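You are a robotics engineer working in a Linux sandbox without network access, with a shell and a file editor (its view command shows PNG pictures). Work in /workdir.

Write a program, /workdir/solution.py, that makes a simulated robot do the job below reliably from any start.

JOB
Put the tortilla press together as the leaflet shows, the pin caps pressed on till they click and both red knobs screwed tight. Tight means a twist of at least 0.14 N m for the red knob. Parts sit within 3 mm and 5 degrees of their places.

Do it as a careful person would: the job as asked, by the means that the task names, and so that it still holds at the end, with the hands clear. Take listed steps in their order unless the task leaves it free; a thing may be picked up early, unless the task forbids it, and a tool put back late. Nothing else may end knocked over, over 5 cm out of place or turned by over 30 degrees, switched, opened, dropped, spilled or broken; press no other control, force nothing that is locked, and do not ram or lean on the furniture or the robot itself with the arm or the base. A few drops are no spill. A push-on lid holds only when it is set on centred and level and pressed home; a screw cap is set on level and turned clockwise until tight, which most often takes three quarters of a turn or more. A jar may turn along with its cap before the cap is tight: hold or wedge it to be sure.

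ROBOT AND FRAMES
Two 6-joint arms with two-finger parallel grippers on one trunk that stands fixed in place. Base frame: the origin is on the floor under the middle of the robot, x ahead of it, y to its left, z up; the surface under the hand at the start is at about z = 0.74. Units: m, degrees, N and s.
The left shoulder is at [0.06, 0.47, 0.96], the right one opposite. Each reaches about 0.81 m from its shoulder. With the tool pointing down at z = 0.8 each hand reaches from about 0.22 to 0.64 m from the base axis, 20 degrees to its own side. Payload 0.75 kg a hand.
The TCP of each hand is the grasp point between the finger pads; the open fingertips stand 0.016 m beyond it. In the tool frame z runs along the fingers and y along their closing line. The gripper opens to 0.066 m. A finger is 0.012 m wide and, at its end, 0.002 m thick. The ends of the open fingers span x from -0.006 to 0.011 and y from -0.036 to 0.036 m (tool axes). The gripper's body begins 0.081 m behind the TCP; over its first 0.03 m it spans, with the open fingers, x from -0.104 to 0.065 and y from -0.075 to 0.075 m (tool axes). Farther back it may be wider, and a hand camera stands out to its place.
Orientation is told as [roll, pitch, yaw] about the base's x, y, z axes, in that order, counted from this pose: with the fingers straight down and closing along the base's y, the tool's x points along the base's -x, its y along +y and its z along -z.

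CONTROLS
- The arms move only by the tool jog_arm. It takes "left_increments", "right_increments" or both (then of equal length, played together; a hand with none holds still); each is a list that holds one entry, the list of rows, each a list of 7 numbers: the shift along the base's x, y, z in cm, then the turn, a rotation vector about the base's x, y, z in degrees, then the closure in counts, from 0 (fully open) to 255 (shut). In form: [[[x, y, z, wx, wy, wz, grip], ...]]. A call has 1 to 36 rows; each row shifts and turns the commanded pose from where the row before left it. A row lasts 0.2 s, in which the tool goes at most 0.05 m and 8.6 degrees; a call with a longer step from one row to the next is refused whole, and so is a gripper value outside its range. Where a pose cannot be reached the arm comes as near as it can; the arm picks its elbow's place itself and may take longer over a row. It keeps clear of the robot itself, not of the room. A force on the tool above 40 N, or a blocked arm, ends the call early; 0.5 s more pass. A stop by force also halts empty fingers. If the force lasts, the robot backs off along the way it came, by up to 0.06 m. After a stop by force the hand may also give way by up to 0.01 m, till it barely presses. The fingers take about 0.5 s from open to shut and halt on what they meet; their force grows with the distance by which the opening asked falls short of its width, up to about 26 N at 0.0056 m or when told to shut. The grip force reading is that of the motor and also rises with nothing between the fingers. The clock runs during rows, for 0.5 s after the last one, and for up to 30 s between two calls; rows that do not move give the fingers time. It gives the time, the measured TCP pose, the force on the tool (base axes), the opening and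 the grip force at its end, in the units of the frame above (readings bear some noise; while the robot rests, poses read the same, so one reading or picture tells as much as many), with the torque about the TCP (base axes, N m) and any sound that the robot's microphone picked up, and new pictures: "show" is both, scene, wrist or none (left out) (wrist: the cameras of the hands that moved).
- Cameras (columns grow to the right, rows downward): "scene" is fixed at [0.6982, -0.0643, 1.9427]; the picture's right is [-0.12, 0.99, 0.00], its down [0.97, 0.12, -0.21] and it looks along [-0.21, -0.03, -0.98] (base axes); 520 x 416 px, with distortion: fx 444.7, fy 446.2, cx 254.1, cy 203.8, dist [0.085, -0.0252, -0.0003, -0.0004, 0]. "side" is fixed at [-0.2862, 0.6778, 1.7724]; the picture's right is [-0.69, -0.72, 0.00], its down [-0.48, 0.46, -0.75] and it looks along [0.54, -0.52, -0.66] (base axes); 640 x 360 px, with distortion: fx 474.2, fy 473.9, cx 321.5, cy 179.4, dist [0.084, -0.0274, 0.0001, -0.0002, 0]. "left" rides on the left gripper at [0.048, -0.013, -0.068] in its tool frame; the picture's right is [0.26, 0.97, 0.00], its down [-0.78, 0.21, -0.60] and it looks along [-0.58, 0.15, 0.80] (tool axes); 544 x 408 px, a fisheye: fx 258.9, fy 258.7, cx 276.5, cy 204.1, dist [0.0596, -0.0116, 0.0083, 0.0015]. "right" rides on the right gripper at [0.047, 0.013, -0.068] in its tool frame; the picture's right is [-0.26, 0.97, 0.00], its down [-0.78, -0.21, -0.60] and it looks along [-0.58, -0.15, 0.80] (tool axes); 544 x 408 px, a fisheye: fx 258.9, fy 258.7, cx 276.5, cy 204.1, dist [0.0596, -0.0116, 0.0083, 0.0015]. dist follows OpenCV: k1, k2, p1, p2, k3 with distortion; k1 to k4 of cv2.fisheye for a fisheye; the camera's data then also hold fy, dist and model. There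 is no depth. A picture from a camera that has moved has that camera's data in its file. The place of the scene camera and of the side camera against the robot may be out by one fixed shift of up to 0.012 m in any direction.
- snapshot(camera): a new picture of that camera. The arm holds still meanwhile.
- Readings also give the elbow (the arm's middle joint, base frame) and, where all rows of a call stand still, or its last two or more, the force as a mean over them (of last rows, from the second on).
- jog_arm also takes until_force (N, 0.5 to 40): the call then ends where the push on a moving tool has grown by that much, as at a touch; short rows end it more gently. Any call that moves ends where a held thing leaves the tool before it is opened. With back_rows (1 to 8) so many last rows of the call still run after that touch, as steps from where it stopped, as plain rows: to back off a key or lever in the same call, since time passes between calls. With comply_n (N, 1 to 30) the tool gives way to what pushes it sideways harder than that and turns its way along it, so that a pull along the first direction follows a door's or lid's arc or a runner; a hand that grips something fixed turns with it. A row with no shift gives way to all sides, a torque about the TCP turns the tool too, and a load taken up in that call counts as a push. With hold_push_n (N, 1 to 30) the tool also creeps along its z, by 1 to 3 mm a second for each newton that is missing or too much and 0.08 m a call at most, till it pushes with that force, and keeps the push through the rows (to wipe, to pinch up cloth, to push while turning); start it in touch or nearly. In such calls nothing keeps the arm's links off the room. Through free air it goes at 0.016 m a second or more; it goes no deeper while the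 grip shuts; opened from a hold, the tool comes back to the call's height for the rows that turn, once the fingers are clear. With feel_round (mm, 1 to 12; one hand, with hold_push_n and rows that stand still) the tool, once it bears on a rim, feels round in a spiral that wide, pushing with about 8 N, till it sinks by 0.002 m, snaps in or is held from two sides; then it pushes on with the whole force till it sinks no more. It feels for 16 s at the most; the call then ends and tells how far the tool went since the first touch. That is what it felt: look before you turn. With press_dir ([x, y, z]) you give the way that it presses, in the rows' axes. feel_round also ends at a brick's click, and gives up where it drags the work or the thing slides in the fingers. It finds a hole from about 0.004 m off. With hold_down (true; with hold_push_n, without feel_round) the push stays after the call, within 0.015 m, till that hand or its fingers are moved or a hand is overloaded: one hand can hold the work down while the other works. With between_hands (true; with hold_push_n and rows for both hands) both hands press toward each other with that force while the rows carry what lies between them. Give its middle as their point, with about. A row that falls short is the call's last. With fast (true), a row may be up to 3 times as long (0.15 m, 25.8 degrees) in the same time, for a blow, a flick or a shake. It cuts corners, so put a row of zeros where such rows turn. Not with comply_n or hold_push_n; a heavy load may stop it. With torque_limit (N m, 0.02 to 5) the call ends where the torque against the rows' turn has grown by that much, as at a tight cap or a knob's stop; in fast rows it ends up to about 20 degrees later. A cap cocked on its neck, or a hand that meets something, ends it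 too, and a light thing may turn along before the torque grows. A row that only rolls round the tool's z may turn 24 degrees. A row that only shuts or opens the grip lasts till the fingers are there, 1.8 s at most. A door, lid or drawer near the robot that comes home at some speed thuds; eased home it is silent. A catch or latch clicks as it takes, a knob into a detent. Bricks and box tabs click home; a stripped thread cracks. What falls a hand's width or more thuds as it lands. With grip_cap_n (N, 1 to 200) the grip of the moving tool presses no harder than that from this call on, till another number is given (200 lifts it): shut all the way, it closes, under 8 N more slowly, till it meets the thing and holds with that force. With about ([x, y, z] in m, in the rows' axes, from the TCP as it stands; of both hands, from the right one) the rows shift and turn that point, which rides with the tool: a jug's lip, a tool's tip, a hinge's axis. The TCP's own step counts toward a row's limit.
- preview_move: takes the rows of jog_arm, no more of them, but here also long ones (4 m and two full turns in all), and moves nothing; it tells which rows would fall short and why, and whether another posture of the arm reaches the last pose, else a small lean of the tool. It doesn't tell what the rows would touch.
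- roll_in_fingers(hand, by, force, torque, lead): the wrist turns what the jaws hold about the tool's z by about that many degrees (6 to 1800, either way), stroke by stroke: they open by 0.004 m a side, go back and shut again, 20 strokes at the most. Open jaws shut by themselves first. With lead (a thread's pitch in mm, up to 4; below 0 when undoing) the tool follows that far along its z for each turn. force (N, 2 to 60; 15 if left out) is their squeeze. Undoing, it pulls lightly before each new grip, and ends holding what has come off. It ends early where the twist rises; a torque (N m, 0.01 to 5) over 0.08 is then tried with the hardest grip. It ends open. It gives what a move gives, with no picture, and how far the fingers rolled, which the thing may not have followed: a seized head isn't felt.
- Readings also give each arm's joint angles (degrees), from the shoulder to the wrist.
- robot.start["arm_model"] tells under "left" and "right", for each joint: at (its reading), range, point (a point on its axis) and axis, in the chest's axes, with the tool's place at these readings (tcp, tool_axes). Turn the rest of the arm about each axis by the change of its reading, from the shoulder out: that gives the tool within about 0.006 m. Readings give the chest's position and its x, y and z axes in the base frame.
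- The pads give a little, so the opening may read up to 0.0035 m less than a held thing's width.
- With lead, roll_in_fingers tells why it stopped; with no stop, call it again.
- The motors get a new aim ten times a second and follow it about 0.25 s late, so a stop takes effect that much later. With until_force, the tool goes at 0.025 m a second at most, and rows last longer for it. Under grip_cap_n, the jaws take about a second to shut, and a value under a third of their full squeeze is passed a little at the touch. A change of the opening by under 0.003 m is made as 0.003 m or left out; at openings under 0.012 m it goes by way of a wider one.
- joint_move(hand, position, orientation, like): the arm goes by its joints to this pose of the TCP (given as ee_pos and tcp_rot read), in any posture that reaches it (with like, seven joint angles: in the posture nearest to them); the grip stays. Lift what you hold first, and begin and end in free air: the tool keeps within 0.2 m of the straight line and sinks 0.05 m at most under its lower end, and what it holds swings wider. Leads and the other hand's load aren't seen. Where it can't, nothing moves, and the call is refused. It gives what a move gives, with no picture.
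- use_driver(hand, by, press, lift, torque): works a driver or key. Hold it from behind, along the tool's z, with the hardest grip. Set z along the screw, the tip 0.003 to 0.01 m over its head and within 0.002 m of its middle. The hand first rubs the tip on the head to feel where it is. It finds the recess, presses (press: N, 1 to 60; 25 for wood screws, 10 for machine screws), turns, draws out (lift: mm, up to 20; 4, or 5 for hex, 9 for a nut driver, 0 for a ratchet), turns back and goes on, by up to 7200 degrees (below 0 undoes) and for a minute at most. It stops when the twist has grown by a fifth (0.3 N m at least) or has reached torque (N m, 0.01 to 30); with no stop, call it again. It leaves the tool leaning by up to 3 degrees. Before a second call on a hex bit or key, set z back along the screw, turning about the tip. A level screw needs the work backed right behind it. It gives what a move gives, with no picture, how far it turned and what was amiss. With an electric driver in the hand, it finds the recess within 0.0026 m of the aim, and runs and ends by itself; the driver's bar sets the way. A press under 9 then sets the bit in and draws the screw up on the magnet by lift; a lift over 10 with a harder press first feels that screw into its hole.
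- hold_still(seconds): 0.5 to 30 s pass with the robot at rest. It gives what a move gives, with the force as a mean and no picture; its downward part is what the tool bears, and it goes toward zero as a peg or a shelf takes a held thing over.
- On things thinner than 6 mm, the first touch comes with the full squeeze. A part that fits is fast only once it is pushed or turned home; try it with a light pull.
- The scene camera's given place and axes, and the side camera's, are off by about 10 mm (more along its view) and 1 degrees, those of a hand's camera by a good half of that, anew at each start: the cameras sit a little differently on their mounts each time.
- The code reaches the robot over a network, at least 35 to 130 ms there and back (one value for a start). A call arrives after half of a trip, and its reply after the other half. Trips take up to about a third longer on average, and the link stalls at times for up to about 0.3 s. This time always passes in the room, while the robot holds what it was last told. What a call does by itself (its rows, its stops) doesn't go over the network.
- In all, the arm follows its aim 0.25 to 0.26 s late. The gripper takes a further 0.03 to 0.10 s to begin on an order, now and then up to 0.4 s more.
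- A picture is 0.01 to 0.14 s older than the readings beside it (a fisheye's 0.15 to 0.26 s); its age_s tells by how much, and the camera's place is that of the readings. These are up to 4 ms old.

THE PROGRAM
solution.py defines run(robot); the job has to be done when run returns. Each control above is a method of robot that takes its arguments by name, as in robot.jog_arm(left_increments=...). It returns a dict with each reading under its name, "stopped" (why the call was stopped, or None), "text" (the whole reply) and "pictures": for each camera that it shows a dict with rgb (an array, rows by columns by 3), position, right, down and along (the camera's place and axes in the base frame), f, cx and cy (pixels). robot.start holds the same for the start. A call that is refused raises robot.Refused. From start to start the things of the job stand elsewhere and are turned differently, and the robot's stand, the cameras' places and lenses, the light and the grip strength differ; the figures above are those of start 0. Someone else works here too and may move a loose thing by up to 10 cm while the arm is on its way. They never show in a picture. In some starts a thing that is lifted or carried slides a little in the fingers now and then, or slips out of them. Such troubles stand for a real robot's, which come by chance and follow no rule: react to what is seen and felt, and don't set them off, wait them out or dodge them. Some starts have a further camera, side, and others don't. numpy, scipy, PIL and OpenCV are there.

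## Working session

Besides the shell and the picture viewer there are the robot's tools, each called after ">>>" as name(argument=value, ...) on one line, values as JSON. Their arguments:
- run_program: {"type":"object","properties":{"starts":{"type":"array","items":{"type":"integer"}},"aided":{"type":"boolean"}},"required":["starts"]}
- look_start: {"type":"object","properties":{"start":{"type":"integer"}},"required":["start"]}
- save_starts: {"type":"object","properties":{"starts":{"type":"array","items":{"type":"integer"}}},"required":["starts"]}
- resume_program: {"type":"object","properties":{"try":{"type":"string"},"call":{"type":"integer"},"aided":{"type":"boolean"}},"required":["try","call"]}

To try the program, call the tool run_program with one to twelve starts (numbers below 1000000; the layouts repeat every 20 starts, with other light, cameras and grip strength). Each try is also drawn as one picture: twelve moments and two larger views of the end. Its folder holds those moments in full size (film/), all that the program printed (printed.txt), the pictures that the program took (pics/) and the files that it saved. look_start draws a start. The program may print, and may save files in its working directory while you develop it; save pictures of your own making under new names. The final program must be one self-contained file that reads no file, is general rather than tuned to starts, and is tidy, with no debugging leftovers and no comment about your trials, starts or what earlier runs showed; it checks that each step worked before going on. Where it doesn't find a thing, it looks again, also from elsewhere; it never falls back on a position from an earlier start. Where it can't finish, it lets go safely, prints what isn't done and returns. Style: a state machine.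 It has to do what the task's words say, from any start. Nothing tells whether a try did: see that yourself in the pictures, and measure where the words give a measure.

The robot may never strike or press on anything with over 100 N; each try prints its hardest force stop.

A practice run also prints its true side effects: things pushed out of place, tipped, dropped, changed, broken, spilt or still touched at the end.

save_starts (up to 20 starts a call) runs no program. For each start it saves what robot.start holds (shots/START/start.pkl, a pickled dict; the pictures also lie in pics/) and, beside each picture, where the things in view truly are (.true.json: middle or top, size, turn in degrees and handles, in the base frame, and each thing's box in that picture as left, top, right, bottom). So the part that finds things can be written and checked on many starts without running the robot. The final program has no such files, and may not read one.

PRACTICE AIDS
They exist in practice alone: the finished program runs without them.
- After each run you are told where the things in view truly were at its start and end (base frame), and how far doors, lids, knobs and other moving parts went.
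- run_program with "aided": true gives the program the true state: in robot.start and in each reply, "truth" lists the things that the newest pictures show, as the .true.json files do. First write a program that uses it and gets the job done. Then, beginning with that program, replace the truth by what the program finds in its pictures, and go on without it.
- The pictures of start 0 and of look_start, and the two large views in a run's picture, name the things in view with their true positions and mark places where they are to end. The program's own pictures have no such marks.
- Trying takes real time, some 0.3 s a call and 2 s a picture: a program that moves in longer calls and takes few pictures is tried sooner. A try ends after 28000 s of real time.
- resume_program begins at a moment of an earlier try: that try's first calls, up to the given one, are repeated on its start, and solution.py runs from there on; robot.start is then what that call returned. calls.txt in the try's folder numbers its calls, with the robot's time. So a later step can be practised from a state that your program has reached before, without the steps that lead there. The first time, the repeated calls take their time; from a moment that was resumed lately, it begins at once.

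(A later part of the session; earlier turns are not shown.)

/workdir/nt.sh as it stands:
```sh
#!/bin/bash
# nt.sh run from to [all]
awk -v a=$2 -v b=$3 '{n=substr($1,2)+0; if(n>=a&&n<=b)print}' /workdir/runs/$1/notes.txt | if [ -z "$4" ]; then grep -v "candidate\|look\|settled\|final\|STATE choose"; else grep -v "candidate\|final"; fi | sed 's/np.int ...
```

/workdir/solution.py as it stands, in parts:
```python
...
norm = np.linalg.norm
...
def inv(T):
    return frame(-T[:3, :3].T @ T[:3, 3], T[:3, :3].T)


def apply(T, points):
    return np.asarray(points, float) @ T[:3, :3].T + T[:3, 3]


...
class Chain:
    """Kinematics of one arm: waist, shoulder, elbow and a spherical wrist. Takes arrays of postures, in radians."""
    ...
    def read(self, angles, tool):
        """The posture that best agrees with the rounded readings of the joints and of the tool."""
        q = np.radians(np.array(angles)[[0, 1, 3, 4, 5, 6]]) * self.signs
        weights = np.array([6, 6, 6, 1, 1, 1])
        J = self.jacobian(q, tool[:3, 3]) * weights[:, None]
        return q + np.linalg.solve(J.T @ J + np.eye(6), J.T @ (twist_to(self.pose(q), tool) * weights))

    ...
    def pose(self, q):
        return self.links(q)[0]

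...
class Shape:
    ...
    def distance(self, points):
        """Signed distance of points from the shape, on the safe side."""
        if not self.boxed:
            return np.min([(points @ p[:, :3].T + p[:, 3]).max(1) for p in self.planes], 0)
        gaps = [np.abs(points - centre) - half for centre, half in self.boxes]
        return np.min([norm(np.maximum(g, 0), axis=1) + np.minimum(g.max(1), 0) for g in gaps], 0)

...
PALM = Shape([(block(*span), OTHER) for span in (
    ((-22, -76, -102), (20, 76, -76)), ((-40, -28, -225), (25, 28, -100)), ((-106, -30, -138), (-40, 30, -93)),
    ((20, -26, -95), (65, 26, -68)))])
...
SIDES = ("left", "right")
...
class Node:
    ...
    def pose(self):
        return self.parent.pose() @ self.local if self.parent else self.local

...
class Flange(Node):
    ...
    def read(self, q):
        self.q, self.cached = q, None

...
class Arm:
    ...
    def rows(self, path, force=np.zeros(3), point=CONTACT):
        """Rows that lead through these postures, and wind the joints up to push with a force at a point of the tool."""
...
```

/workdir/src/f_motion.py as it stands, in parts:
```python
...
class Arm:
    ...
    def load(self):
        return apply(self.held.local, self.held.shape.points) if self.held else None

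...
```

```bash
cd /workdir && cat > t52.py <<'E'
import pickle,sys,numpy as np
np.set_printoptions(precision=3,suppress=True,linewidth=200)
f=open('/workdir/runs/%s/log.pkl'%sys.argv[1],'rb');a,b=int(sys.argv[2]),int(sys.argv[3])
try:
    while True:
        n,k,e,x,i=pickle.load(f)
        if a<=i<=b and n!='snapshot':
            print(i,n,e['time'],[key for key in e if 'reach' in key or 'short' in key],{kk:len(v[0]) for kk,v in k.items() if 'incr' in kk})
            for s in ('left','right'):
                if s+'_increments' in k:
                    print('   ',s,np.array(e[s+'_ee_pos']),e[s+'_joint angles'],'aim',np.degrees(x[s][0]).round(1) if x else None,'F',e[s+'_force'],'sum',np.sum(k[s+'_increments'][0],0)[:6].round(2))
            for key in e:
                if 'reach' in key: print('    ',key,e[key])
except EOFError: pass
E
python3 t52.py 032_start60 609 620; sed -n 1,178p src/a_geom.py | sed -n 95,178p
```

```text
609 jog_arm 1039.4 [] {'right_increments': 4, 'left_increments': 4}
    left [0.488 0.028 0.835] [39.0, 48.6, 0.0, 61.8, 27.7, 52.3, -67.5] aim [-42.9  46.6  60.8 -28.9  51.7  68. ] F [-2.8, 12.5, -1.8] sum [-0.33 -0.75  1.59 -1.39 -0.81 -0.69]
    right [ 0.492 -0.07   0.844] [36.2, 43.9, 0.0, 67.8, 25.0, 53.8, -67.9] aim [ 39.7  42.9  66.8  26.3  53.1 -68.1] F [-5.9, -14.3, -2.5] sum [-0.5   0.41 -0.97 -0.31  0.65  0.47]
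610 jog_arm 1040.8 [] {'right_increments': 4, 'left_increments': 4}
    left [0.489 0.028 0.835] [39.1, 48.6, 0.0, 61.7, 27.3, 52.3, -67.4] aim [-43.7  46.2  60.7 -28.7  51.7  67.7] F [-0.4, 11.7, -2.8] sum [-0.54 -0.6   0.49 -0.19 -0.47 -0.64]
    right [ 0.492 -0.069  0.844] [36.2, 43.9, 0.0, 67.8, 25.1, 53.8, -67.9] aim [ 40.5  41.8  66.6  26.4  53.3 -68.1] F [-2.2, -12.9, -3.4] sum [-0.54  0.73  1.18  0.75 -0.65  0.83]
611 jog_arm 1042.0 ['left hand out of reach, approached as far as the arm can'] {'right_increments': 4, 'left_increments': 4}
    left [0.489 0.028 0.835] [39.1, 48.6, 0.0, 62.0, 27.4, 52.1, -67.7] aim [-44.5  47.9  60.6 -28.8  51.6  67.7] F [-3.5, 15.6, -1.5] sum [-0.87 -0.42 -1.75  0.99  1.19 -0.77]
    right [ 0.492 -0.069  0.844] [36.2, 44.0, 0.0, 67.8, 25.1, 53.7, -68.1] aim [ 41.3  43.4  66.5  26.6  53.  -68. ] F [-5.1, -16.7, -0.1] sum [-0.7   0.54 -1.51 -0.69  0.92  0.63]
     left hand out of reach, approached as far as the arm can row 3 (row 3: the arm would meet the other arm; short by 0.004 m and 0.0 degrees)
612 jog_arm 1043.4 [] {'right_increments': 4, 'left_increments': 4}
    left [0.488 0.028 0.835] [39.1, 48.6, 0.0, 61.9, 27.3, 52.3, -67.8] aim [-38.8  47.4  62.  -28.3  52.3  68.2] F [2.5, 13.0, -3.2] sum [ 0.21 -0.09  1.31 -1.18 -0.46  0.  ]
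    right [ 0.492 -0.068  0.844] [36.2, 44.0, 0.0, 67.8, 25.1, 53.6, -68.0] aim [ 35.9  41.9  67.9  26.   53.2 -68.2] F [-1.2, -14.2, -7.3] sum [ 0.58  0.22  2.24  2.04 -1.65 -0.72]
613 jog_arm 1044.8 [] {'right_increments': 4, 'left_increments': 4}
    left [0.491 0.028 0.839] [39.0, 48.6, 0.0, 61.2, 27.3, 52.5, -67.4] aim [-39.2  47.8  61.1 -27.9  52.2  67.8] F [-5.1, 19.6, -5.1] sum [ 0.08 -0.39  0.08 -0.11 -0.49 -0.08]
    right [ 0.495 -0.068  0.847] [36.2, 44.0, 0.0, 67.4, 24.8, 53.5, -67.7] aim [ 36.3  42.4  66.9  25.6  53.4 -67.8] F [-6.7, -19.5, -6.1] sum [ 0.02  0.39  0.02 -0.07 -0.21  0.21]
614 jog_arm 1045.6 ['right hand out of reach, approached as far as the arm can'] {'right_increments': 4, 'left_increments': 4}
    left [0.49  0.027 0.839] [39.0, 48.6, 0.0, 61.2, 27.3, 52.5, -67.5] aim [-39.1  47.5  61.7 -27.9  51.9  67.9] F [2.1, 12.7, -4.4] sum [-0.05  0.16 -0.03  0.07  0.03  0.17]
    right [ 0.494 -0.067  0.847] [36.3, 44.0, 0.0, 67.3, 24.8, 53.5, -67.6] aim [ 36.1  43.8  67.4  25.5  53.7 -67.8] F [-3.9, -17.8, -7.6] sum [-0.35 -0.5  -1.8  -1.32  1.74 -0.01]
     right hand out of reach, approached as far as the arm can row 1 (row 1: the arm would meet the other arm; short by 0.015 m and 2.0 degrees)
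615 jog_arm 1046.9 [] {'left_increments': 3}
    left [0.487 0.019 0.842] [39.5, 48.5, 0.0, 61.2, 28.7, 52.0, -67.5] aim [-39.   48.5  61.2 -27.3  52.5  67.5] F [0.7, 12.5, -4.6] sum [0. 0. 0. 0. 0. 0.]
616 jog_arm 1047.7 ['left hand out of reach, approached as far as the arm can'] {'left_increments': 7}
    left [0.487 0.019 0.842] [39.5, 48.5, 0.0, 61.1, 28.7, 52.0, -67.5] aim [-38.2  40.9  61.9 -27.2  56.6  65.6] F [-3.1, 16.7, -4.8] sum [ 0.06  0.66  7.4  -2.54 -1.49  0.6 ]
     left hand out of reach, approached as far as the arm can row 1 (row 1: the arm would meet the other arm; short by 0.021 m and 2.0 degrees)
617 jog_arm 1049.1 [] {'left_increments': 3}
    left [0.488 0.019 0.843] [39.5, 48.5, 0.0, 61.1, 28.9, 51.7, -67.6] aim [-39.5  48.5  61.1 -28.7  52.   67.5] F [4.5, 9.6, -4.6] sum [0. 0. 0. 0. 0. 0.]
618 jog_arm 1049.9 ['left hand out of reach, approached as far as the arm can'] {'left_increments': 7}
    left [0.488 0.018 0.843] [39.5, 48.4, 0.0, 61.1, 29.0, 51.7, -67.6] aim [-38.1  40.8  61.9 -27.4  56.3  65.7] F [5.5, 9.1, -4.6] sum [ 0.48  1.4   7.14 -1.46 -1.95  0.55]
     left hand out of reach, approached as far as the arm can row 1 (row 1: the arm would meet the other arm; short by 0.022 m and 2.0 degrees)
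619 jog_arm 1051.7 [] {'left_increments': 3}
    left [0.488 0.019 0.844] [39.5, 48.4, 0.0, 61.1, 29.0, 51.8, -67.7] aim [-39.5  48.5  61.1 -29.   51.7  67.6] F [0.8, 14.3, -5.5] sum [0. 0. 0. 0. 0. 0.]
620 jog_arm 1052.5 ['left hand out of reach, approached as far as the arm can'] {'left_increments': 7}
    left [0.488 0.019 0.844] [39.5, 48.4, 0.0, 61.1, 29.0, 51.9, -67.7] aim [-38.1  40.8  61.9 -27.5  56.4  65.8] F [0.6, 14.4, -5.0] sum [ 0.41  1.48  7.14 -1.2  -1.78  0.37]
     left hand out of reach, approached as far as the arm can row 1 (row 1: the arm would meet the other arm; short by 0.022 m and 2.0 degrees)
    R[..., i, i] = R[..., j, j] = np.cos(angles)
    R[..., j, i] = np.sin(angles)
    R[..., i, j] = -R[..., j, i]
    return R


class Chain:
    """Kinematics of one arm: waist, shoulder, elbow and a spherical wrist. Takes arrays of postures, in radians."""

    LOW, HIGH = np.radians([-130, -70, 24, -160, 12, -165]), np.radians([130, 65, 160, 160, 118, 165])
    STIFFNESS = np.array([62, 280, 150, 115, 140, 100])

    def __init__(self, model, chest):
        points = np.array(model["point"])[[0, 1, 3, 4, 5, 6]] + chest
        mirror = np.sign(model["axis"][0][2])
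        self.signs = np.array([mirror, 1, 1, mirror, 1, mirror])
        self.shoulder = points[1]
        upper = points[2] - points[1]
        self.upper = norm(upper)
        reach = upper[:2] @ unit(points[4, :2] - points[1, :2])
        self.bend = math.atan2(reach, upper[2]) - math.radians(model["at"][1])
        self.fore = norm(points[4] - points[2])
        self.hand = norm(np.array(model["tcp"]) + chest - points[4])

    def read(self, angles, tool):
        """The posture that best agrees with the rounded readings of the joints and of the tool."""
        q = np.radians(np.array(angles)[[0, 1, 3, 4, 5, 6]]) * self.signs
        weights = np.array([6, 6, 6, 1, 1, 1])
        J = self.jacobian(q, tool[:3, 3]) * weights[:, None]
        return q + np.linalg.solve(J.T @ J + np.eye(6), J.T @ (twist_to(self.pose(q), tool) * weights))

    def links(self, q):
        """Tool pose, elbow and wrist."""
        waist = spin(2, q[..., 0])
        elbow = self.shoulder + (waist @ spin(1, q[..., 1] + self.bend))[..., 2] * self.upper
        forearm = waist @ spin(1, q[..., 1] + q[..., 2])
        wrist = elbow + forearm[..., 2] * self.fore
        T = np.tile(np.eye(4), q.shape[:-1] + (1, 1))
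        T[..., :3, :3] = forearm @ spin(2, q[..., 3]) @ spin(1, q[..., 4]) @ spin(2, q[..., 5])
        T[..., :3, 3] = wrist + T[..., :3, 2] * self.hand
        return T, elbow, wrist

    def pose(self, q):
        return self.links(q)[0]

    def jacobian(self, q, point):
        T, elbow, wrist = self.links(q)
        across, forearm = spin(2, q[0])[:, 1], unit(wrist - elbow)
        axes = np.array([Z, across, across, forearm, rot(forearm * q[3]) @ across, T[:3, 2]])
        arms = point - np.array([self.shoulder, self.shoulder, elbow, wrist, wrist, wrist])
        return np.vstack([np.cross(axes, arms).T, axes.T])

    def solve(self, T):
        """Joint angles with the elbow up; the elbow is nearly straight where the pose is out of reach."""
        w = T[..., :3, 3] - T[..., :3, 2] * self.hand - self.shoulder
        cos = np.clip((np.sum(w * w, -1) - self.upper ** 2 - self.fore ** 2) / (2 * self.upper * self.fore), -1, 0.995)
        knee = np.arccos(cos)
        rise = np.arctan2(self.fore * np.sin(knee), self.upper + self.fore * cos)
        q1, q3 = np.arctan2(w[..., 1], w[..., 0]), knee + self.bend
        q2 = np.arctan2(np.hypot(w[..., 0], w[..., 1]), w[..., 2]) - rise - self.bend
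        W = np.swapaxes(spin(2, q1) @ spin(1, q2 + q3), -1, -2) @ T[..., :3, :3]
        return np.stack([q1, q2, q3, np.arctan2(W[..., 1, 2], W[..., 0, 2]), np.arccos(np.clip(W[..., 2, 2], -1, 1)),
                         np.arctan2(W[..., 2, 1], -W[..., 2, 0])], -1)

    def margin(self, q):
        """Degrees by which a posture stays inside the joint ranges in use, and the elbow off the side wall."""
        elbow_y = self.shoulder[1] + self.upper * np.sin(q[..., 0]) * np.sin(q[..., 1] + self.bend)
        return np.minimum(np.degrees(np.minimum(q - self.LOW, self.HIGH - q).min(-1)), (elbow_y + 0.54) * 1000)

    def moment(self, q, load):
        """Torque on the shoulder while the hand carries the plate with its middle at `load` in the tool's frame."""
        T, _, wrist = self.links(q)
        middle = T[..., :3, 3] + np.einsum("...ij,...j->...i", T[..., :3, :3], load)
        ahead = spin(2, q[..., 0])[..., 0]
        return np.sum((16.9 * (wrist - self.shoulder) + 10.5 * (middle - self.shoulder)) * ahead, -1) + 1.2

    def droop(self, q):
        """How far the joints give under the arm's weight, and half the width of their friction bands."""
        forearm = self.fore * math.sin(q[1] + q[2])
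        reach = self.upper * math.sin(q[1] + self.bend) + forearm
        return (np.radians([0, 2.3 * reach, 2.0 * forearm, 0, 0.15, -0.1]),
                np.radians([0.16, 0.25 + 1.15 * abs(reach), 0.42, 0.17, 0.2, 0.17]))
```

```bash
cd /workdir && cat > t53.py <<'E'
import pickle,sys,glob,numpy as np
for d in sorted(glob.glob('/workdir/runs/0[12345]*/log.pkl')):
    f=open(d,'rb');c=0
    try:
        while True:
            r=pickle.load(f);n,k,e=r[:3];i=r[-1]
            for key in e:
                if 'reach' in key and c<3: c+=1;print(d.split('/')[3],i,key[:5],e[key], e['stopped'])
    except Exception: pass
E
python3 t53.py; python3 - <<'E'
import pickle
f=open('/workdir/runs/032_start60/log.pkl','rb')
while True:
    n,k,e,x,i=pickle.load(f)
    if i==611: print(e['text']);break
E
```

```text
014_start18 195 right row 21 (row 21: joint 4, 6 at its end (1 is at the shoulder); short by 0.006 m and 1.0 degrees) None
024_start6 319 left  row 1 (row 1: the arm would meet the other arm; short by 0.013 m and 1.0 degrees) None
024_start6 322 left  row 10 (row 10: the arm would meet the robot's body; short by 0.022 m and 7.0 degrees) None
024_start6 324 left  row 5 (row 5: the arm would meet the robot's body; short by 0.008 m and 2.0 degrees) None
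032_start60 611 left  row 3 (row 3: the arm would meet the other arm; short by 0.004 m and 0.0 degrees) None
032_start60 614 right row 1 (row 1: the arm would meet the other arm; short by 0.015 m and 2.0 degrees) None
032_start60 616 left  row 1 (row 1: the arm would meet the other arm; short by 0.021 m and 2.0 degrees) None
032_start67 328 left  row 28 (row 28: the arm would meet the robot's body; short by 0.006 m and 1.0 degrees) None
032_start78 298 left  row 24 (row 24: the arm would meet the robot's body; short by 0.009 m and 2.0 degrees) None
time: 1042.0
left_ee_pos: [0.4886, 0.0278, 0.8346]
left_tcp_rot: [3.5, -29.3, -93.9]
left_force: [-3.5, 15.6, -1.5]
left_wrist_torque: [-0.09, -0.07, 0.18]
left_opening: 0.0206
left_gripper_force: 30.0
left_joint angles: [39.1, 48.6, 0.0, 62.0, 27.4, 52.1, -67.7]
left_elbow: [0.265, 0.3029, 1.1139]
left hand out of reach, approached as far as the arm can: row 3 (row 3: the arm would meet the other arm; short by 0.004 m and 0.0 degrees)
right_ee_pos: [0.492, -0.0691, 0.8438]
right_tcp_rot: [-2.3, -26.1, 92.3]
right_force: [-5.1, -16.7, -0.1]
right_wrist_torque: [-0.17, -0.02, -0.01]
right_opening: 0.0211
right_gripper_force: 30.2
right_joint angles: [36.2, 44.0, 0.0, 67.8, 25.1, 53.7, -68.1]
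right_elbow: [0.263, -0.3219, 1.1339]
left joints allow a turn about the tool's z of: [100.0, -240.0]
right joints allow a turn about the tool's z of: [240.0, -100.0]
chest position: [0.0, -0.0002, 0.96]
chest axes: [[1.0, 0.0, 0.0], [0.0, 1.0, 0.0], [0.0, 0.0, 1.0]]
```

```bash
cd /workdir && cat > t54.py <<'E'
__name__='x';exec(open('/workdir/solution.py').read())
import pickle,sys,glob,re
def capsule_gap(a0,a1,b0,b1):
    u=np.linspace(0,1,30)[:,None]
    A=a0+u*(a1-a0);B=b0+u*(b1-b0)
    return np.min(norm(A[:,None]-B[None],axis=2))
for d in sorted(glob.glob('/workdir/runs/032*/log.pkl')+glob.glob('/workdir/runs/027*/log.pkl')):
    f=open(d,'rb');rows=[]
    try:
        while True:
            n,k,e,x,i=pickle.load(f)
            if n=='start': ch={s:Chain(e['arm_model'][s],np.array(e['chest position'])) for s in SIDES}
            if n=='jog_arm' and x and len(k)==2 and 'left_increments' in k and 'right_increments' in k and e['left_opening']<0.03 and e['right_opening']<0.03:
                L,R=(ch[s].pose(x[s][0]) for s in SIDES)
                pl,pr=(np.vstack([apply(T,v) for v in PALM.pieces]) for T in (L,R))
                gap=min(PALM.distance(apply(inv(L)@R,np.vstack([np.linspace(a,b,6) for v in PALM.pieces for a in v for b in v]))).min(),9)
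                rows.append((i,(L[1,3]-R[1,3])*1000,gap*1000,math.degrees(math.asin(-L[1,2])),math.degrees(math.asin(R[1,2])),L[1,0],R[1,0],any('reach' in key for key in e),e['left_ee_pos'][0]))
    except EOFError: pass
    for grp in (lambda r:r[8]<0.38,lambda r:r[8]>=0.38):
        g=[r for r in rows if grp(r)]
        if g:
            r=min(g,key=lambda r:r[2]);print(d.split('/')[3],'call %d tcp gap %.0f palm gap %.0f lean %.0f %.0f x_y %.2f %.2f %s x=%.2f'%r)
E
python3 t54.py
```

```text
027_start40 call 481 tcp gap 47 palm gap 5 lean 29 32 x_y 0.87 0.84 False x=0.28
027_start40 call 1610 tcp gap 43 palm gap -22 lean 31 29 x_y 0.85 -0.87 False x=0.51
027_start44 call 444 tcp gap 58 palm gap 18 lean 30 30 x_y 0.87 0.87 False x=0.27
027_start44 call 635 tcp gap -12 palm gap -6 lean 36 29 x_y 0.81 0.87 False x=0.48
027_start45 call 362 tcp gap 44 palm gap 13 lean 31 30 x_y 0.86 0.86 False x=0.26
027_start45 call 596 tcp gap -2 palm gap -5 lean 35 34 x_y 0.82 0.81 False x=0.48
027_start48 call 424 tcp gap 49 palm gap 13 lean 30 30 x_y 0.86 0.86 False x=0.26
027_start48 call 634 tcp gap -3 palm gap 2 lean 37 35 x_y 0.80 0.80 False x=0.48
027_start49 call 494 tcp gap 66 palm gap 28 lean 29 38 x_y 0.87 0.78 False x=0.25
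027_start49 call 734 tcp gap 38 palm gap 12 lean 35 36 x_y 0.82 0.77 False x=0.47
027_start51 call 417 tcp gap 67 palm gap 25 lean 30 30 x_y 0.87 0.86 False x=0.27
027_start52 call 467 tcp gap 48 palm gap 14 lean 31 29 x_y 0.86 0.87 False x=0.26
027_start52 call 655 tcp gap -2 palm gap -11 lean 34 29 x_y 0.82 0.86 False x=0.48
027_start53 call 426 tcp gap 52 palm gap 24 lean 32 33 x_y 0.84 0.83 False x=0.26
027_start53 call 573 tcp gap 13 palm gap -11 lean 37 27 x_y -0.79 0.88 False x=0.49
027_start56 call 422 tcp gap 40 palm gap 23 lean 31 38 x_y 0.85 0.78 False x=0.26
027_start56 call 589 tcp gap -9 palm gap -5 lean 29 38 x_y 0.87 0.77 False x=0.48
027_start59 call 474 tcp gap 45 palm gap 18 lean 35 32 x_y 0.78 0.84 False x=0.30
027_start59 call 643 tcp gap -10 palm gap -13 lean 34 35 x_y -0.77 0.82 False x=0.52
032_start60 call 417 tcp gap 37 palm gap 11 lean 30 31 x_y 0.86 0.86 False x=0.27
032_start60 call 611 tcp gap 4 palm gap -22 lean 32 29 x_y 0.84 -0.87 True x=0.49
032_start61 call 421 tcp gap 79 palm gap 22 lean 29 29 x_y 0.87 0.87 False x=0.26
032_start61 call 596 tcp gap 5 palm gap 1 lean 38 29 x_y 0.79 0.85 False x=0.48
032_start62 call 529 tcp gap 57 palm gap 14 lean 29 31 x_y 0.87 0.85 False x=0.26
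032_start62 call 710 tcp gap -0 palm gap -13 lean 34 31 x_y 0.83 0.84 False x=0.48
032_start63 call 448 tcp gap 55 palm gap 18 lean 30 30 x_y 0.86 0.87 False x=0.26
032_start63 call 679 tcp gap 0 palm gap -7 lean 35 31 x_y 0.81 0.86 False x=0.49
032_start65 call 422 tcp gap 65 palm gap 16 lean 28 31 x_y 0.88 0.85 False x=0.27
032_start65 call 602 tcp gap -1 palm gap 1 lean 35 36 x_y 0.81 0.81 False x=0.49
032_start67 call 426 tcp gap 54 palm gap 30 lean 30 36 x_y 0.86 0.79 False x=0.26
032_start67 call 695 tcp gap 18 palm gap -5 lean 35 31 x_y -0.82 0.84 False x=0.48
032_start74 call 385 tcp gap 49 palm gap 18 lean 32 33 x_y 0.84 0.84 False x=0.27
032_start74 call 609 tcp gap -7 palm gap 8 lean 38 39 x_y 0.78 0.77 False x=0.49
032_start76 call 389 tcp gap 44 palm gap 8 lean 30 33 x_y 0.86 0.84 False x=0.28
032_start76 call 542 tcp gap 6 palm gap -1 lean 34 40 x_y 0.82 0.77 False x=0.50
032_start78 call 392 tcp gap 45 palm gap 11 lean 30 31 x_y 0.86 0.86 False x=0.29
032_start78 call 588 tcp gap -6 palm gap -3 lean 36 36 x_y 0.80 0.81 False x=0.51
```

```bash
cd /workdir && W=200 ./nt.sh 032_start71 290 345 | head -40; echo; W=200 ./nt.sh 032_start67 315 345 | head -40
```

```text
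[290 464] align plate 0 3.7 [-1.288 -0.365 -9.295 0.009 0.171 0.26 ] []
[296 470] align plate 1 1.3 [-1.027 -0.372 -0.583 -0.165 0.185 -0.009] []
[300 474] gate at [1.3 -0.5 25.1] rot [0. -0.2 0.2] lead [1.2 -0.1 25.5]
[302 476] lower at [0.5 0.6 15.2] rot [-0.1 -0.2 0.3] lead [0.4 1.2 15.5]
[303 477] align plate 0 4.3 [0.13 0.598 -10.912 -0.055 -0.208 -0.217] []
[309 482] align plate 1 0.5 [-0.281 -0.224 -0.833 0.082 0.118 0.018] []
[310 484] down at [-0.9 1.3 0.3] rot [0.2 0. -0.1] lead [-0.9 1. 0.2]
[314 489] shifted rest right 0.38 2.1 -> 0.71 0.9 [1.041 3.634 0.119 -0.044 -0.055 -0.016]
[314 489] left plate at [-1.9 1.1 0.2] rot [-0. 0. 0.1] lead [-1.9 1.3 0.2]
[315 490] left plate at [-1.8 1.1 0.4] rot [0. 0. 0.1] lead [-1.8 1.4 0.4]
[315 490] == STATE take_stock
[319 508] == STATE regrip
[325 522] gripped plate 29.8 force 32.8
[325 522] == STATE fit
[325 522] watch left 17.3
[327 529] align plate 0 2.6 [-1.984 0.136 3.804 0.246 -0.036 -0.129] []
[333 534] down at [-0.2 1.3 0.3] rot [0. 0.1 -0.3] lead [-0.2 0.7 0. ]
[337 539] left plate at [-0.3 1.3 0.3] rot [-0. 0. -0.5] lead [-0.3 0.3 0.3]
[338 540] left plate at [-0.2 1.3 0.3] rot [-0. -0. -0.5] lead [-0.2 0.4 0.3]
[338 540] == STATE take_stock
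[341 553] == STATE plan
[341 553] carry pin cost 1001.8 direct 1001.8 ((0), (5)) []
[341 553] carry pin cost 1001.8 direct 1001.8 ((0), (5)) []
[341 553] carry pin cost 1001.8 direct 1001.8 ((0), (5)) []
[341 553] carry pin cost 1001.8 direct 1001.8 ((0), (5)) []
[341 553] carry pin cost 1001.8 direct 1001.8 ((0), (5)) []
[341 553] carry pin cost 1001.8 direct 1001.8 ((0), (4)) []
[341 553] carry pin cost 1001.9 direct 1001.9 ((0), (5)) []
[341 553] watch left 4.0
[343 560] TROUBLE <run_path>.Trouble: no hand can get the pin ['run', 'plan', 'start_moving']
[343 560] == STATE recover
[343 560] == STATE take_stock
[345 566] == STATE plan
[345 566] carry pin cost 1001.8 direct 1001.8 ((0), (4)) []
[345 566] carry pin cost 1001.9 direct 1001.9 ((0), (5)) []
[345 566] carry pin cost 1001.9 direct 1001.9 ((0), (5)) []
[345 566] carry pin cost 1001.9 direct 1001.9 ((0), (13)) []
[345 566] carry pin cost 1002.2 direct 1002.2 ((0), (12)) []
[345 566] carry pin cost 1002.5 direct 1002.5 ((0), (14)) []
[345 566] carry pin cost 1001.9 direct 1001.9 ((0), (4)) []

[316 528] gate at [-0.7 -0. 26.3] rot [-0.2 0. 0.1] lead [-0.6 0.2 26.2]
[318 531] lower at [-0.2 0. 15.7] rot [-0.3 0.1 0. ] lead [-0.2 0.3 15.6]
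[319 532] align plate 0 4.1 [-0.256 0.046 -11.169 -0.29 0.026 -0.019] []
[321 534] align plate 1 0.6 [-0.478 0.131 0.583 0.011 0.07 0.052] []
[322 535] down at [-0.1 -0.1 0.6] rot [-0.2 0. 0. ] lead [-0.1 0. 0.5]
[326 540] left plate at [0.1 -1.4 0.2] rot [-0. -0. 0.4] lead [0.1 -0.6 0.3]
[327 541] left plate at [0.2 -1.3 0.4] rot [-0. -0. 0.4] lead [0.2 -0.6 0.4]
[327 541] == STATE take_stock
[328 548] TROUBLE <run_path>.Trouble: left hand out of reach, approached as far as the arm can ['run', 'take_stock', 'park', 'try_travel', 'follow', 'play']
[328 548] == STATE recover
[328 548] == STATE take_stock
[333 562] == STATE plan
[333 562] carry pin cost 5.5 direct 5.5 ((0), (4)) []
[333 562] carry pin cost 1003.0 direct 1003.0 ((0), (4)) []
[333 562] == STATE take
[335 566] shifted pin left 0.54 1.9 -> 0.74 1.3 [2.339 -2.367 -5.305 0.113 -0.645 0.393]
[341 573] gripped pin 20.6 force 33.0
[343 582] == STATE fit
[343 582] watch right 13.3
[345 588] align pin 0 14.8 [1.291 2.253 -14.423 -0.088 0.09 0.143] []
```

```bash
cd /workdir && W=200 ./nt.sh 032_start78 290 304 | head -20; echo; W=200 ./nt.sh 032_start78 800 910 | grep -v "STATE re\|STATE take_s\|stroke" | head -60
```

```text
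[291 461] align plate 1 0.5 [-0.027 -0.501 -0.697 -0.119 0.071 -0.149] []
[292 462] down at [1.3 0.9 -0.2] rot [0. 0. 0.1] lead [1.3 1.1 -0.2]
[296 467] left plate at [1.4 0.6 0.2] rot [-0. 0. 0.1] lead [1.5 0.8 0.2]
[297 468] left plate at [1.5 0.6 0.3] rot [-0. 0. 0.] lead [1.5 0.7 0.2]
[297 468] == STATE take_stock
[298 474] TROUBLE <run_path>.Trouble: left hand out of reach, approached as far as the arm can ['run', 'take_stock', 'park', 'try_travel', 'follow', 'play']
[298 474] == STATE recover
[298 474] == STATE take_stock
[303 487] == STATE plan
[303 487] carry pin cost 4.2 direct 4.2 ((0), (6)) []
[303 487] carry pin cost 3.8 direct 3.8 ((0), (4)) []
[303 487] == STATE take

[800 1296] shifted lever left 1.00 4.5 -> 1.00 2.7 [-2.89 -0.734 -1.873 0.232 1.064 -1.093]
[800 1296] put right 0.5 [-0.368 0.154 -0. ] slid 0.4 risen 0.2 at [-0.5 -0.2 0.1] rot [-0. 0. -0.3] lead [-0.5 -0.7 0.1] [395.373 -24.753]
[806 1312] == STATE plan
[806 1312] carry knob cost 0.3 direct 0.3 ((0), (0)) []
[806 1312] == STATE take
[818 1334] gripped knob 0.0 force 19.9
[821 1339] TROUBLE <run_path>.Trouble: the knob wasn't gripped squarely ['run', 'take', 'pick_up', 'grab', 'reach_for']
[823 1346] == STATE search
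[823 1346] missing ['knob']
[839 1377] == STATE plan
[839 1377] carry knob cost 1001.9 direct 1001.9 ((0), (0)) []
[839 1377] watch left 15.0
[841 1381] TROUBLE <run_path>.Trouble: no hand can get the knob ['run', 'plan', 'start_moving']
[843 1383] == STATE plan
[843 1383] carry knob cost 1001.5 direct 1001.5 ((0), (0)) []
[843 1383] watch left 14.8
[845 1387] TROUBLE <run_path>.Trouble: no hand can get the knob ['run', 'plan', 'start_moving']
[847 1390] == STATE plan
[847 1390] carry knob cost 1001.9 direct 1001.9 ((0), (0)) []
[847 1390] watch left 14.7
[849 1394] TROUBLE <run_path>.Trouble: no hand can get the knob ['run', 'plan', 'start_moving']
[851 1397] == STATE plan
[851 1397] carry knob cost 1000.0 direct 1000.0 ((0), (0)) []
[851 1397] watch left 14.7
[853 1401] TROUBLE <run_path>.Trouble: no hand can get the knob ['run', 'plan', 'start_moving']
[855 1403] == STATE survey
[870 1430] calibrate scene [26]
[870 1430] calibrate left [130, 132, 139, 139, 25, 142]
[870 1430] calibrate right [92, 128, 149, 137, 104, 99]
[873 1440] == STATE plan
[873 1440] carry knob cost 1000.9 direct 1000.9 ((1), (0)) []
[873 1440] watch left 14.7
[875 1444] TROUBLE <run_path>.Trouble: no hand can get the knob ['run', 'plan', 'start_moving']
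[880 1451] == STATE plan
[880 1451] carry knob cost 9.7 direct 1000.3 ((0), (7)) [([0.354, 0.332])]
[880 1451] == STATE take
[883 1456] TROUBLE <run_path>.Trouble: the knob isn't where it was ['run', 'take', 'pick_up', 'grab', 'reach_for', 'sight']
[887 1462] == STATE search
[887 1462] missing ['knob']
[903 1494] == STATE plan
[903 1494] carry knob cost 1001.1 direct 1001.1 ((0), (0)) []
[903 1494] watch left 15.0
[905 1498] TROUBLE <run_path>.Trouble: no hand can get the knob ['run', 'plan', 'start_moving']
[907 1501] == STATE give_up
```

```bash
cd /workdir && export OMP_NUM_THREADS=1 && W=200 ./nt.sh 032_start78 806 822 all | head -30; python3 t52.py 032_start78 807 820 | cut -c1-190; ls runs/032_start78/ov | sed -n '/08[01]/p' | tr '\n' ' '
```

```text
[806 1312] look scene 
[806 1312] == STATE plan
[806 1312] carry knob cost 0.3 direct 0.3 ((0), (0)) []
[806 1312] == STATE take
[808 1321] look left base:0.93/24/0.8 knob:0.91/61/0.7
[810 1324] look left knob:0.91/72/1.9
[814 1328] settled left 3 18.2
[817 1332] settled left 1 16.2
[818 1334] gripped knob 0.0 force 19.9
[821 1339] TROUBLE <run_path>.Trouble: the knob wasn't gripped squarely ['run', 'take', 'pick_up', 'grab', 'reach_for']
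[821 1339] == STATE recover
[821 1339] == STATE take_stock
807 jog_arm 1320.1 [] {'left_increments': 35}
    left [0.235 0.256 0.83 ] [50.3, 3.8, 0.0, 134.9, 0.7, 41.5, -131.6] aim [-50.8   3.8 134.5  -0.7  41.5 131.3] F [1.2, 1.1, 2.0] sum [  -5.45  -14.31  -17.7    15.69    3.31 -171.29]
808 jog_arm 1320.9 [] {'left_increments': 1}
    left [0.235 0.256 0.83 ] [50.3, 3.8, 0.0, 134.9, 0.7, 41.5, -131.6] aim [-50.8   3.8 134.5  -0.7  41.5 131.3] F [1.2, -0.6, 2.0] sum [0. 0. 0. 0. 0. 0.]
809 jog_arm 1322.7 [] {'left_increments': 6}
    left [0.236 0.257 0.796] [50.3, 10.1, 0.0, 136.1, 0.6, 34.3, -131.6] aim [-50.8  10.1 135.9  -0.4  33.9 130.6] F [0.8, -0.2, 2.5] sum [ 0.05  0.07 -3.53  0.26 -0.12  0.44]
810 jog_arm 1323.5 [] {'left_increments': 1}
    left [0.235 0.257 0.796] [50.3, 10.1, 0.0, 136.2, 0.6, 34.2, -131.6] aim [-50.8  10.1 135.9  -0.4  33.9 130.6] F [-0.3, -0.8, 1.8] sum [0. 0. 0. 0. 0. 0.]
811 jog_arm 1324.7 [] {'left_increments': 3}
    left [0.235 0.257 0.796] [50.2, 9.9, 0.0, 136.5, 0.6, 33.7, -131.6] aim [-50.5   8.9 136.   -0.6  33.8 131.2] F [1.9, -3.6, -3.1] sum [ 0.29 -0.13  0.59 -1.03 -0.71 -0.04]
812 jog_arm 1325.9 [] {'left_increments': 3}
    left [0.236 0.257 0.796] [50.2, 9.8, 0.0, 136.4, 0.6, 34.0, -131.6] aim [-50.8   8.9 136.   -0.5  33.8 130.8] F [2.2, -3.4, -2.5] sum [-0.09 -0.08  0.    0.04 -0.05 -0.01]
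813 jog_arm 1327.2 [] {'left_increments': 3}
    left [0.236 0.257 0.797] [50.2, 9.8, 0.0, 136.3, 0.6, 34.1, -131.6] aim [-50.8   8.9 136.   -0.5  33.8 130.8] F [2.3, -2.2, -3.3] sum [ 0. -0.  0. -0.  0. -0.]
814 jog_arm 1328.4 [] {'left_increments': 3}
    left [0.236 0.256 0.797] [50.3, 9.8, 0.0, 136.3, 0.6, 33.9, -131.6] aim [-50.8   8.9 136.   -0.5  33.8 130.8] F [2.1, -2.6, -1.6] sum [ 0. -0.  0. -0.  0. -0.]
815 jog_arm 1330.2 [] {'left_increments': 6}
    left [0.236 0.258 0.772] [50.2, 14.7, 0.0, 136.8, 0.5, 28.8, -131.6] aim [-50.8  14.7 136.4  -0.5  28.8 130.8] F [0.1, -0.3, 2.3] sum [-0.22  0.29 -2.97  1.03  0.79  0.02]
816 jog_arm 1331.3 [] {'left_increments': 3}
    left [0.236 0.257 0.772] [50.3, 14.6, 0.0, 136.6, 0.5, 29.1, -131.1] aim [-50.8  13.5 136.4  -0.7  28.8 130.8] F [2.1, -3.3, -3.6] sum [ 0.24 -0.35  0.62 -1.04 -0.72  0.12]
817 jog_arm 1332.5 [] {'left_increments': 3}
    left [0.235 0.258 0.772] [50.3, 14.5, 0.0, 136.9, 0.5, 28.8, -131.3] aim [-50.8  13.5 136.4  -0.7  28.8 131.2] F [1.5, -1.4, -3.1] sum [ 0.   -0.    0.    0.   -0.01 -0.41]
818 jog_arm 1334.1 [] {'left_increments': 3}
    left [0.235 0.258 0.772] [50.4, 14.4, 0.0, 137.2, 0.4, 28.5, -131.2] aim [-50.8  13.5 136.4  -0.7  28.8 131.2] F [3.4, -3.1, -3.2] sum [0. 0. 0. 0. 0. 0.]
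819 jog_arm 1335.2 [] {'left_increments': 3}
    left [0.245 0.245 0.773] [50.4, 16.0, 0.0, 133.7, 0.4, 30.3, -131.4] aim [-50.8  16.3 132.2  -0.3  31.  131.2] F [-1.7, 3.2, 1.4] sum [ 1.1  -1.25 -0.31  0.75  0.39 -0.34]
820 jog_arm 1336.8 [] {'left_increments': 3}
    left [0.246 0.245 0.773] [50.4, 16.2, 0.0, 133.4, 0.4, 30.5, -131.6] aim [-50.8  16.3 132.2  -0.3  31.  131.2] F [-1.8, 2.3, 1.4] sum [0. 0. 0. 0. 0. 0.]
0080_right.pkl 0800_left.pkl 0800_right.pkl 0806_scene.pkl 0808_left.pkl 0810_left.pkl 
```

```bash
cd /workdir && cat src/d_world.py
```

```text
# ---------------------------------------------------------------- what is where

def sigmas(mm, degrees):
    return np.r_[np.broadcast_to(mm, 3) / 1000, np.radians(np.broadcast_to(degrees, 3))]


def cross_matrix(v):
    return np.array([[0, -v[2], v[1]], [v[2], 0, -v[0]], [-v[1], v[0], 0]])


def about(point, origin, sigma):
    """Covariance at a frame's origin of shifts, and of turns about another point."""
    A = np.block([[np.eye(3), cross_matrix(point - origin)], [np.zeros((3, 3)), np.eye(3)]]) * sigma
    return A @ A.T


SIDES = ("left", "right")
STATES = 6 * 26
JOINT_OFFSETS = np.radians([1.0, 0.6, 0.7, 2.8, 2.0, 3.0])
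HAND_PLAY = sigmas(0.5, 0.2)
TABLE_PLAY = sigmas((5, 5, 0.05), (0.05, 0.05, 5))


class Node:
    """A frame with an uncertain pose in its parent's frame; it owns six states of the filter."""

    def __init__(self, slot, parent, local):
        self.states, self.parent, self.local = slice(6 * slot, 6 * slot + 6), parent, local

    def pose(self):
        return self.parent.pose() @ self.local if self.parent else self.local

    def correct(self, local, change):
        self.local = nudged(local, change)

    def jacobian(self, point):
        J = self.parent.jacobian(point) if self.parent else np.zeros((6, STATES))
        R = self.parent.pose()[:3, :3] if self.parent else np.eye(3)
        lever = cross_matrix(self.pose()[:3, 3] - point)
        J[:, self.states] = np.block([[R, lever @ R], [np.zeros((3, 3)), R]])
        return J


class Flange(Node):
    """The tool where the joint readings and their unknown offsets put it."""

    def __init__(self, slot, chain):
        super().__init__(slot, None, np.zeros(6))
        self.chain, self.q, self.cached = chain, None, None

    def read(self, q):
        self.q, self.cached = q, None

    def pose(self):
        if self.cached is None:
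            self.cached = self.chain.pose(self.q + self.local)
        return self.cached

    def correct(self, local, change):
        self.local, self.cached = local + change, None

    def jacobian(self, point):
        J = np.zeros((6, STATES))
        J[:, self.states] = self.chain.jacobian(self.q + self.local, point)
        return J


class Part(Node):
    def __init__(self, slot, kind):
        super().__init__(slot, None, np.eye(4))
        self.kind, self.shape, self.known = kind, SHAPES[kind], False
        self.doubt, self.certainty, self.play = 0, 0.0, TABLE_PLAY


class World:
    """One Kalman filter over the arms' offsets, the cameras' places and the parts' poses."""

    KINDS = ("leaflet", "base", "plate", "lever", "rest", "tall", "tall", "short", "short",
             "pin", "pin", "knob", "knob", "cap", "cap")

    def __init__(self, start):
        self.rng = np.random.default_rng(0)
        self.P = np.zeros((STATES, STATES))
        slots = itertools.count()
        chest = np.array(start["chest position"])
        self.chains = {s: Chain(start["arm_model"][s], chest) for s in SIDES}
        self.flanges = {s: Flange(next(slots), self.chains[s]) for s in SIDES}
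        self.hands = {s: Node(next(slots), self.flanges[s], np.eye(4)) for s in SIDES}
        self.state, self.tones, self.cameras = None, {}, {}
        self.set_state(self.read_state(start))
        for name, data in start["pictures"].items():
            axes = Rotation.from_matrix(np.c_[data["right"], data["down"], data["along"]])
            given = frame(data["position"], axes.as_matrix())
            if name in SIDES:
                given = inv(self.flanges[name].pose()) @ given
            self.cameras[name] = Node(next(slots), self.hands.get(name), given)
        self.parts = [Part(next(slots), kind) for kind in self.KINDS]
        self.nodes = [*self.flanges.values(), *self.hands.values(), *self.cameras.values(), *self.parts]
        self.doubt_calibration()

    def of_kind(self, kind):
        return [p for p in self.parts if p.kind == kind]

    def read_state(self, reply):
        state = {}
        for s in SIDES:
            R = Rotation.from_euler("xyz", reply[s + "_tcp_rot"], degrees=True).as_matrix() @ TOOL_DOWN
            state[s] = (self.chains[s].read(reply[s + "_joint angles"], frame(reply[s + "_ee_pos"], R)),
                        reply[s + "_opening"])
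        return state

    def set_state(self, state):
        """Take over joint readings. The farther an arm has moved, the less is known of its hand's play."""
        for s in SIDES:
            moved = np.abs(state[s][0] - self.state[s][0]).max() if self.state else 1.0
            kept, hand = math.exp(-moved / 0.25), self.hands[s]
            self.flanges[s].read(state[s][0])
            hand.local = nudged(np.eye(4), kept * twist_to(np.eye(4), hand.local))
            self.P[hand.states] *= kept
            self.P[:, hand.states] *= kept
            self.loosen(hand, HAND_PLAY * math.sqrt(1 - kept ** 2))
        self.state = state

    def save(self):
        return self.P.copy(), [node.local for node in self.nodes]

    def restore(self, saved):
        self.P = saved[0].copy()
        for node, local in zip(self.nodes, saved[1]):
            node.correct(local, np.zeros(6))

    def loosen(self, node, sigma):
        """Add uncertainty: six standard deviations, or a covariance."""
        self.P[node.states, node.states] += np.diag(sigma ** 2) if sigma.ndim == 1 else sigma

    def reset(self, node, sigma):
        self.P[node.states] = self.P[:, node.states] = 0
        self.loosen(node, sigma)

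    def put(self, part, parent, local, sigma, play=TABLE_PLAY):
        """Give a part a pose in its parent's frame; `play` is how it could shift there unnoticed."""
        part.parent, part.local, part.known, part.doubt, part.play = parent, local, True, 0, play
        self.reset(part, sigma)

    def doubt_calibration(self):
        for s in SIDES:
            self.reset(self.flanges[s], JOINT_OFFSETS)
        for name, camera in self.cameras.items():
            R = camera.local[:3, :3]
            shift, tilt = ((4, 4, 9), 0.7) if name in SIDES else ((12, 12, 20), 1.2)
            axes = np.kron(np.eye(2), R) * sigmas(shift, tilt)
            self.reset(camera, axes @ axes.T)

    def picture(self, camera, data):
        picture = Picture(camera, data, self.state, self.tones.get(camera))
        picture.develop()
        self.tones[camera] = picture.tone
        return picture

    def posture(self, side):
        return self.flanges[side].q + self.flanges[side].local

    def arm_shapes(self, side, hand=None):
        """The arm's shapes with their poses: as it is, or with the hand at the given pose."""
        chain, half = self.chains[side], self.state[side][1] / 2
        hand, q = (self.hands[side].pose(), self.posture(side)) if hand is None else (hand, chain.solve(hand))
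        links = ((chain.shoulder, q[1] + chain.bend), (chain.links(q)[1], q[1] + q[2]))
        return ([(PALM, hand)] + [(f, hand @ frame(Y * half * s)) for f, s in zip(FINGERS, (1, -1))]
                + [(LINK, frame(at, spin(2, q[0]) @ spin(1, pitch))) for at, pitch in links])

    def scene_from(self, camera, without=()):
        """All known shapes with their poses in a camera's frame."""
        view = inv(self.cameras[camera].pose())
        things = [(p.shape, p.pose()) for p in self.parts if p.known and p not in without] + ROOM
        for side in SIDES:
            things += self.arm_shapes(side)[side == camera:]
        return [(shape, view @ T) for shape, T in things]

    def relation(self, camera, part):
        """A part's pose in a camera's frame, and how it changes with the states."""
        eye, T = self.cameras[camera].pose(), part.pose()
        J = part.jacobian(T[:3, 3]) - self.cameras[camera].jacobian(T[:3, 3])
        return inv(eye) @ T, np.kron(np.eye(2), eye[:3, :3].T) @ J

    def measure(self, picture, part):
        """Fit a part in a picture. Seen end on, a knob is a ball whose outline tells nothing of its tilt."""
        C, A = self.relation(picture.camera, part)
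        if not picture.shows(picture.project(apply(C, part.shape.skin))).any():
            return None
        far = norm(apply(C, part.shape.bound[:3]))
        end_on = (unit(C[:3, 3]) @ C[:3, 2]) ** 4 * (part.kind == "knob")
        floor = np.diag(sigmas(0.1 + 0.8 * far, 0.1) ** 2)
        cover = A @ self.P @ A.T + floor
        fit = fit_shape(picture, part.shape, C, cover, self.scene_from(picture.camera, [part]), self.rng)
        if fit is None:
            return None
        found, edges = fit
        soften = np.linalg.inv(np.eye(6) + edges.H @ (floor + end_on * about(C[:3, 2] * 0.022, 0, sigmas(0, 12))))
        edges.H, edges.g, edges.pose = soften @ edges.H, soften @ edges.g, found
        pull = edges.H @ twist_to(C, found) + edges.g
        shift = cover @ np.linalg.solve(np.eye(6) + edges.H @ cover, pull)
        edges.surprise = math.sqrt(max(shift @ np.linalg.solve(cover, shift), 0))
        edges.doubtful = edges.support >= 20 and (edges.quality < 0.65 or edges.surprise > 4.5)
        return edges

    def absorb(self, camera, part, edges):
        """Iterated Kalman update with one fitted pose."""
        before, change = [n.local for n in self.nodes], np.zeros(STATES)
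        for _ in range(4):
            C, A = self.relation(camera, part)
            gain = self.P @ A.T @ np.linalg.inv(np.eye(6) + edges.H @ A @ self.P @ A.T)
            step = gain @ (edges.H @ (twist_to(C, edges.pose) + A @ change) + edges.g) - change
            change += step
            for node, local in zip(self.nodes, before):
                node.correct(local, change[node.states])
            if np.abs(step).max() < 0.004:
                break
        self.P -= gain @ edges.H @ A @ self.P
        self.P = (self.P + self.P.T) / 2

    def stands_level(self, part, other):
        """Learn that a held part has been set on the table on which the other part lies."""
        point, up = part.pose()[:3, 3], np.r_[part.parent.pose()[2, :3], 0, 0, 0] * 0.0015
        self.loosen(part, np.outer(up, up))
        h = (part.jacobian(point) - other.jacobian(point))[2]
        gain = self.P @ h / (h @ self.P @ h + 0.0001 ** 2)
        change = gain * (other.pose()[2, 3] - point[2])
        for node in self.nodes:
            node.correct(node.local, change[node.states])
        self.P -= np.outer(gain, h @ self.P)

    def check_direction(self, picture, part):
        """Gather what the holes and studs tell about which end is which; turn the part round if it is wrong."""
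        flip = frame(R=turn(Z, 180))
        C, scene = self.relation(picture.camera, part)[0], self.scene_from(picture.camera, [part])
        part.certainty += mark_contrast(picture, part.shape, C, scene)
        part.certainty -= mark_contrast(picture, part.shape, C @ flip, scene)
        if part.certainty < 0:
            part.local, part.certainty = part.local @ flip, -part.certainty

    def bare_share(self, picture, part):
        """How much of the place where a part should show is bare cloth."""
        C, shape = self.relation(picture.camera, part)[0], part.shape
        points, middle = apply(C, shape.skin), apply(C, shape.bound[:3])
        facing = -np.sum(unit(points) * unit(shape.skin_area @ C[:3, :3].T), 1) > 0.4
        points += unit(middle - points) * min(2 * norm(middle) / picture.focal[0], 0.006)
        uv = picture.project(points)
        use = facing & picture.shows(uv)
        use[use] = cast_all(self.scene_from(picture.camera, [part]), unit(points[use]))[0] > norm(points[use], axis=1)
        return float(sample(picture.maps[CLOTH], uv[None, use]).mean()) if use.sum() > 0.3 * facing.sum() + 2 else 0.0

    def track(self, picture, part, may_shift):
        """Fit a part where it is expected; if that doesn't suit, allow for its having shifted."""
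        edges = self.measure(picture, part)
        if may_shift and edges and edges.doubtful:
            firm = self.P.copy()
            for loose in (part, part.parent)[:1 + (part.kind == "knob" and part.parent in self.parts)]:
                self.loosen(loose, loose.play)
            again = self.measure(picture, part)
            needed = max(0.7, edges.quality + (0.15 if edges.surprise < 4.5 else -0.05))
            if again and again.support >= 20 and again.cornered and again.quality > needed:
                note("shifted", part.kind, picture.camera, "%.2f %.1f -> %.2f %.1f" % (edges.quality, edges.surprise, again.quality, again.surprise), twist_to(self.relation(picture.camera, part)[0], again.pose) * np.r_[[1000] * 3, [57.3] * 3])  #D
                return again
            self.P = firm
        return edges

    def learn(self, picture, part, edges):
        """Take over a fit if it is good enough."""
        edges.taken = edges.quality > 0.55 and edges.support >= 10 and edges.surprise < 6
        if edges.taken:
            self.absorb(picture.camera, part, edges)
            part.doubt = 0
            if part.kind in ("lever", "cap") and part.parent is None:
                self.check_direction(picture, part)
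        return edges

    def observe(self, picture, parts, trust=False):
        """Fit these parts in a picture, the doubtful ones last, and learn from the good fits. Returns the fits by
        part. A part hasn't shifted if something that is mounted on it is plainly still in its place."""
        fits, doubtful = {}, []
        for part in parts:
            edges = self.measure(picture, part) if part.known else None
            if edges and edges.doubtful and not trust:
                doubtful.append(part)
            elif edges:
                fits[part] = self.learn(picture, part, edges)
        for part in doubtful:
            anchored = any(p.parent is part and e.taken and e.support >= 40 and e.quality > 0.8 for p, e in fits.items())
            edges = self.track(picture, part, not anchored)
            if edges:
                fits[part] = self.learn(picture, part, edges)
        for part, edges in fits.items():
            if not edges.taken and not trust:
                part.doubt += 2 if self.bare_share(picture, part) > 0.3 else edges.support >= 25 and edges.quality < 0.3
        return fits
```

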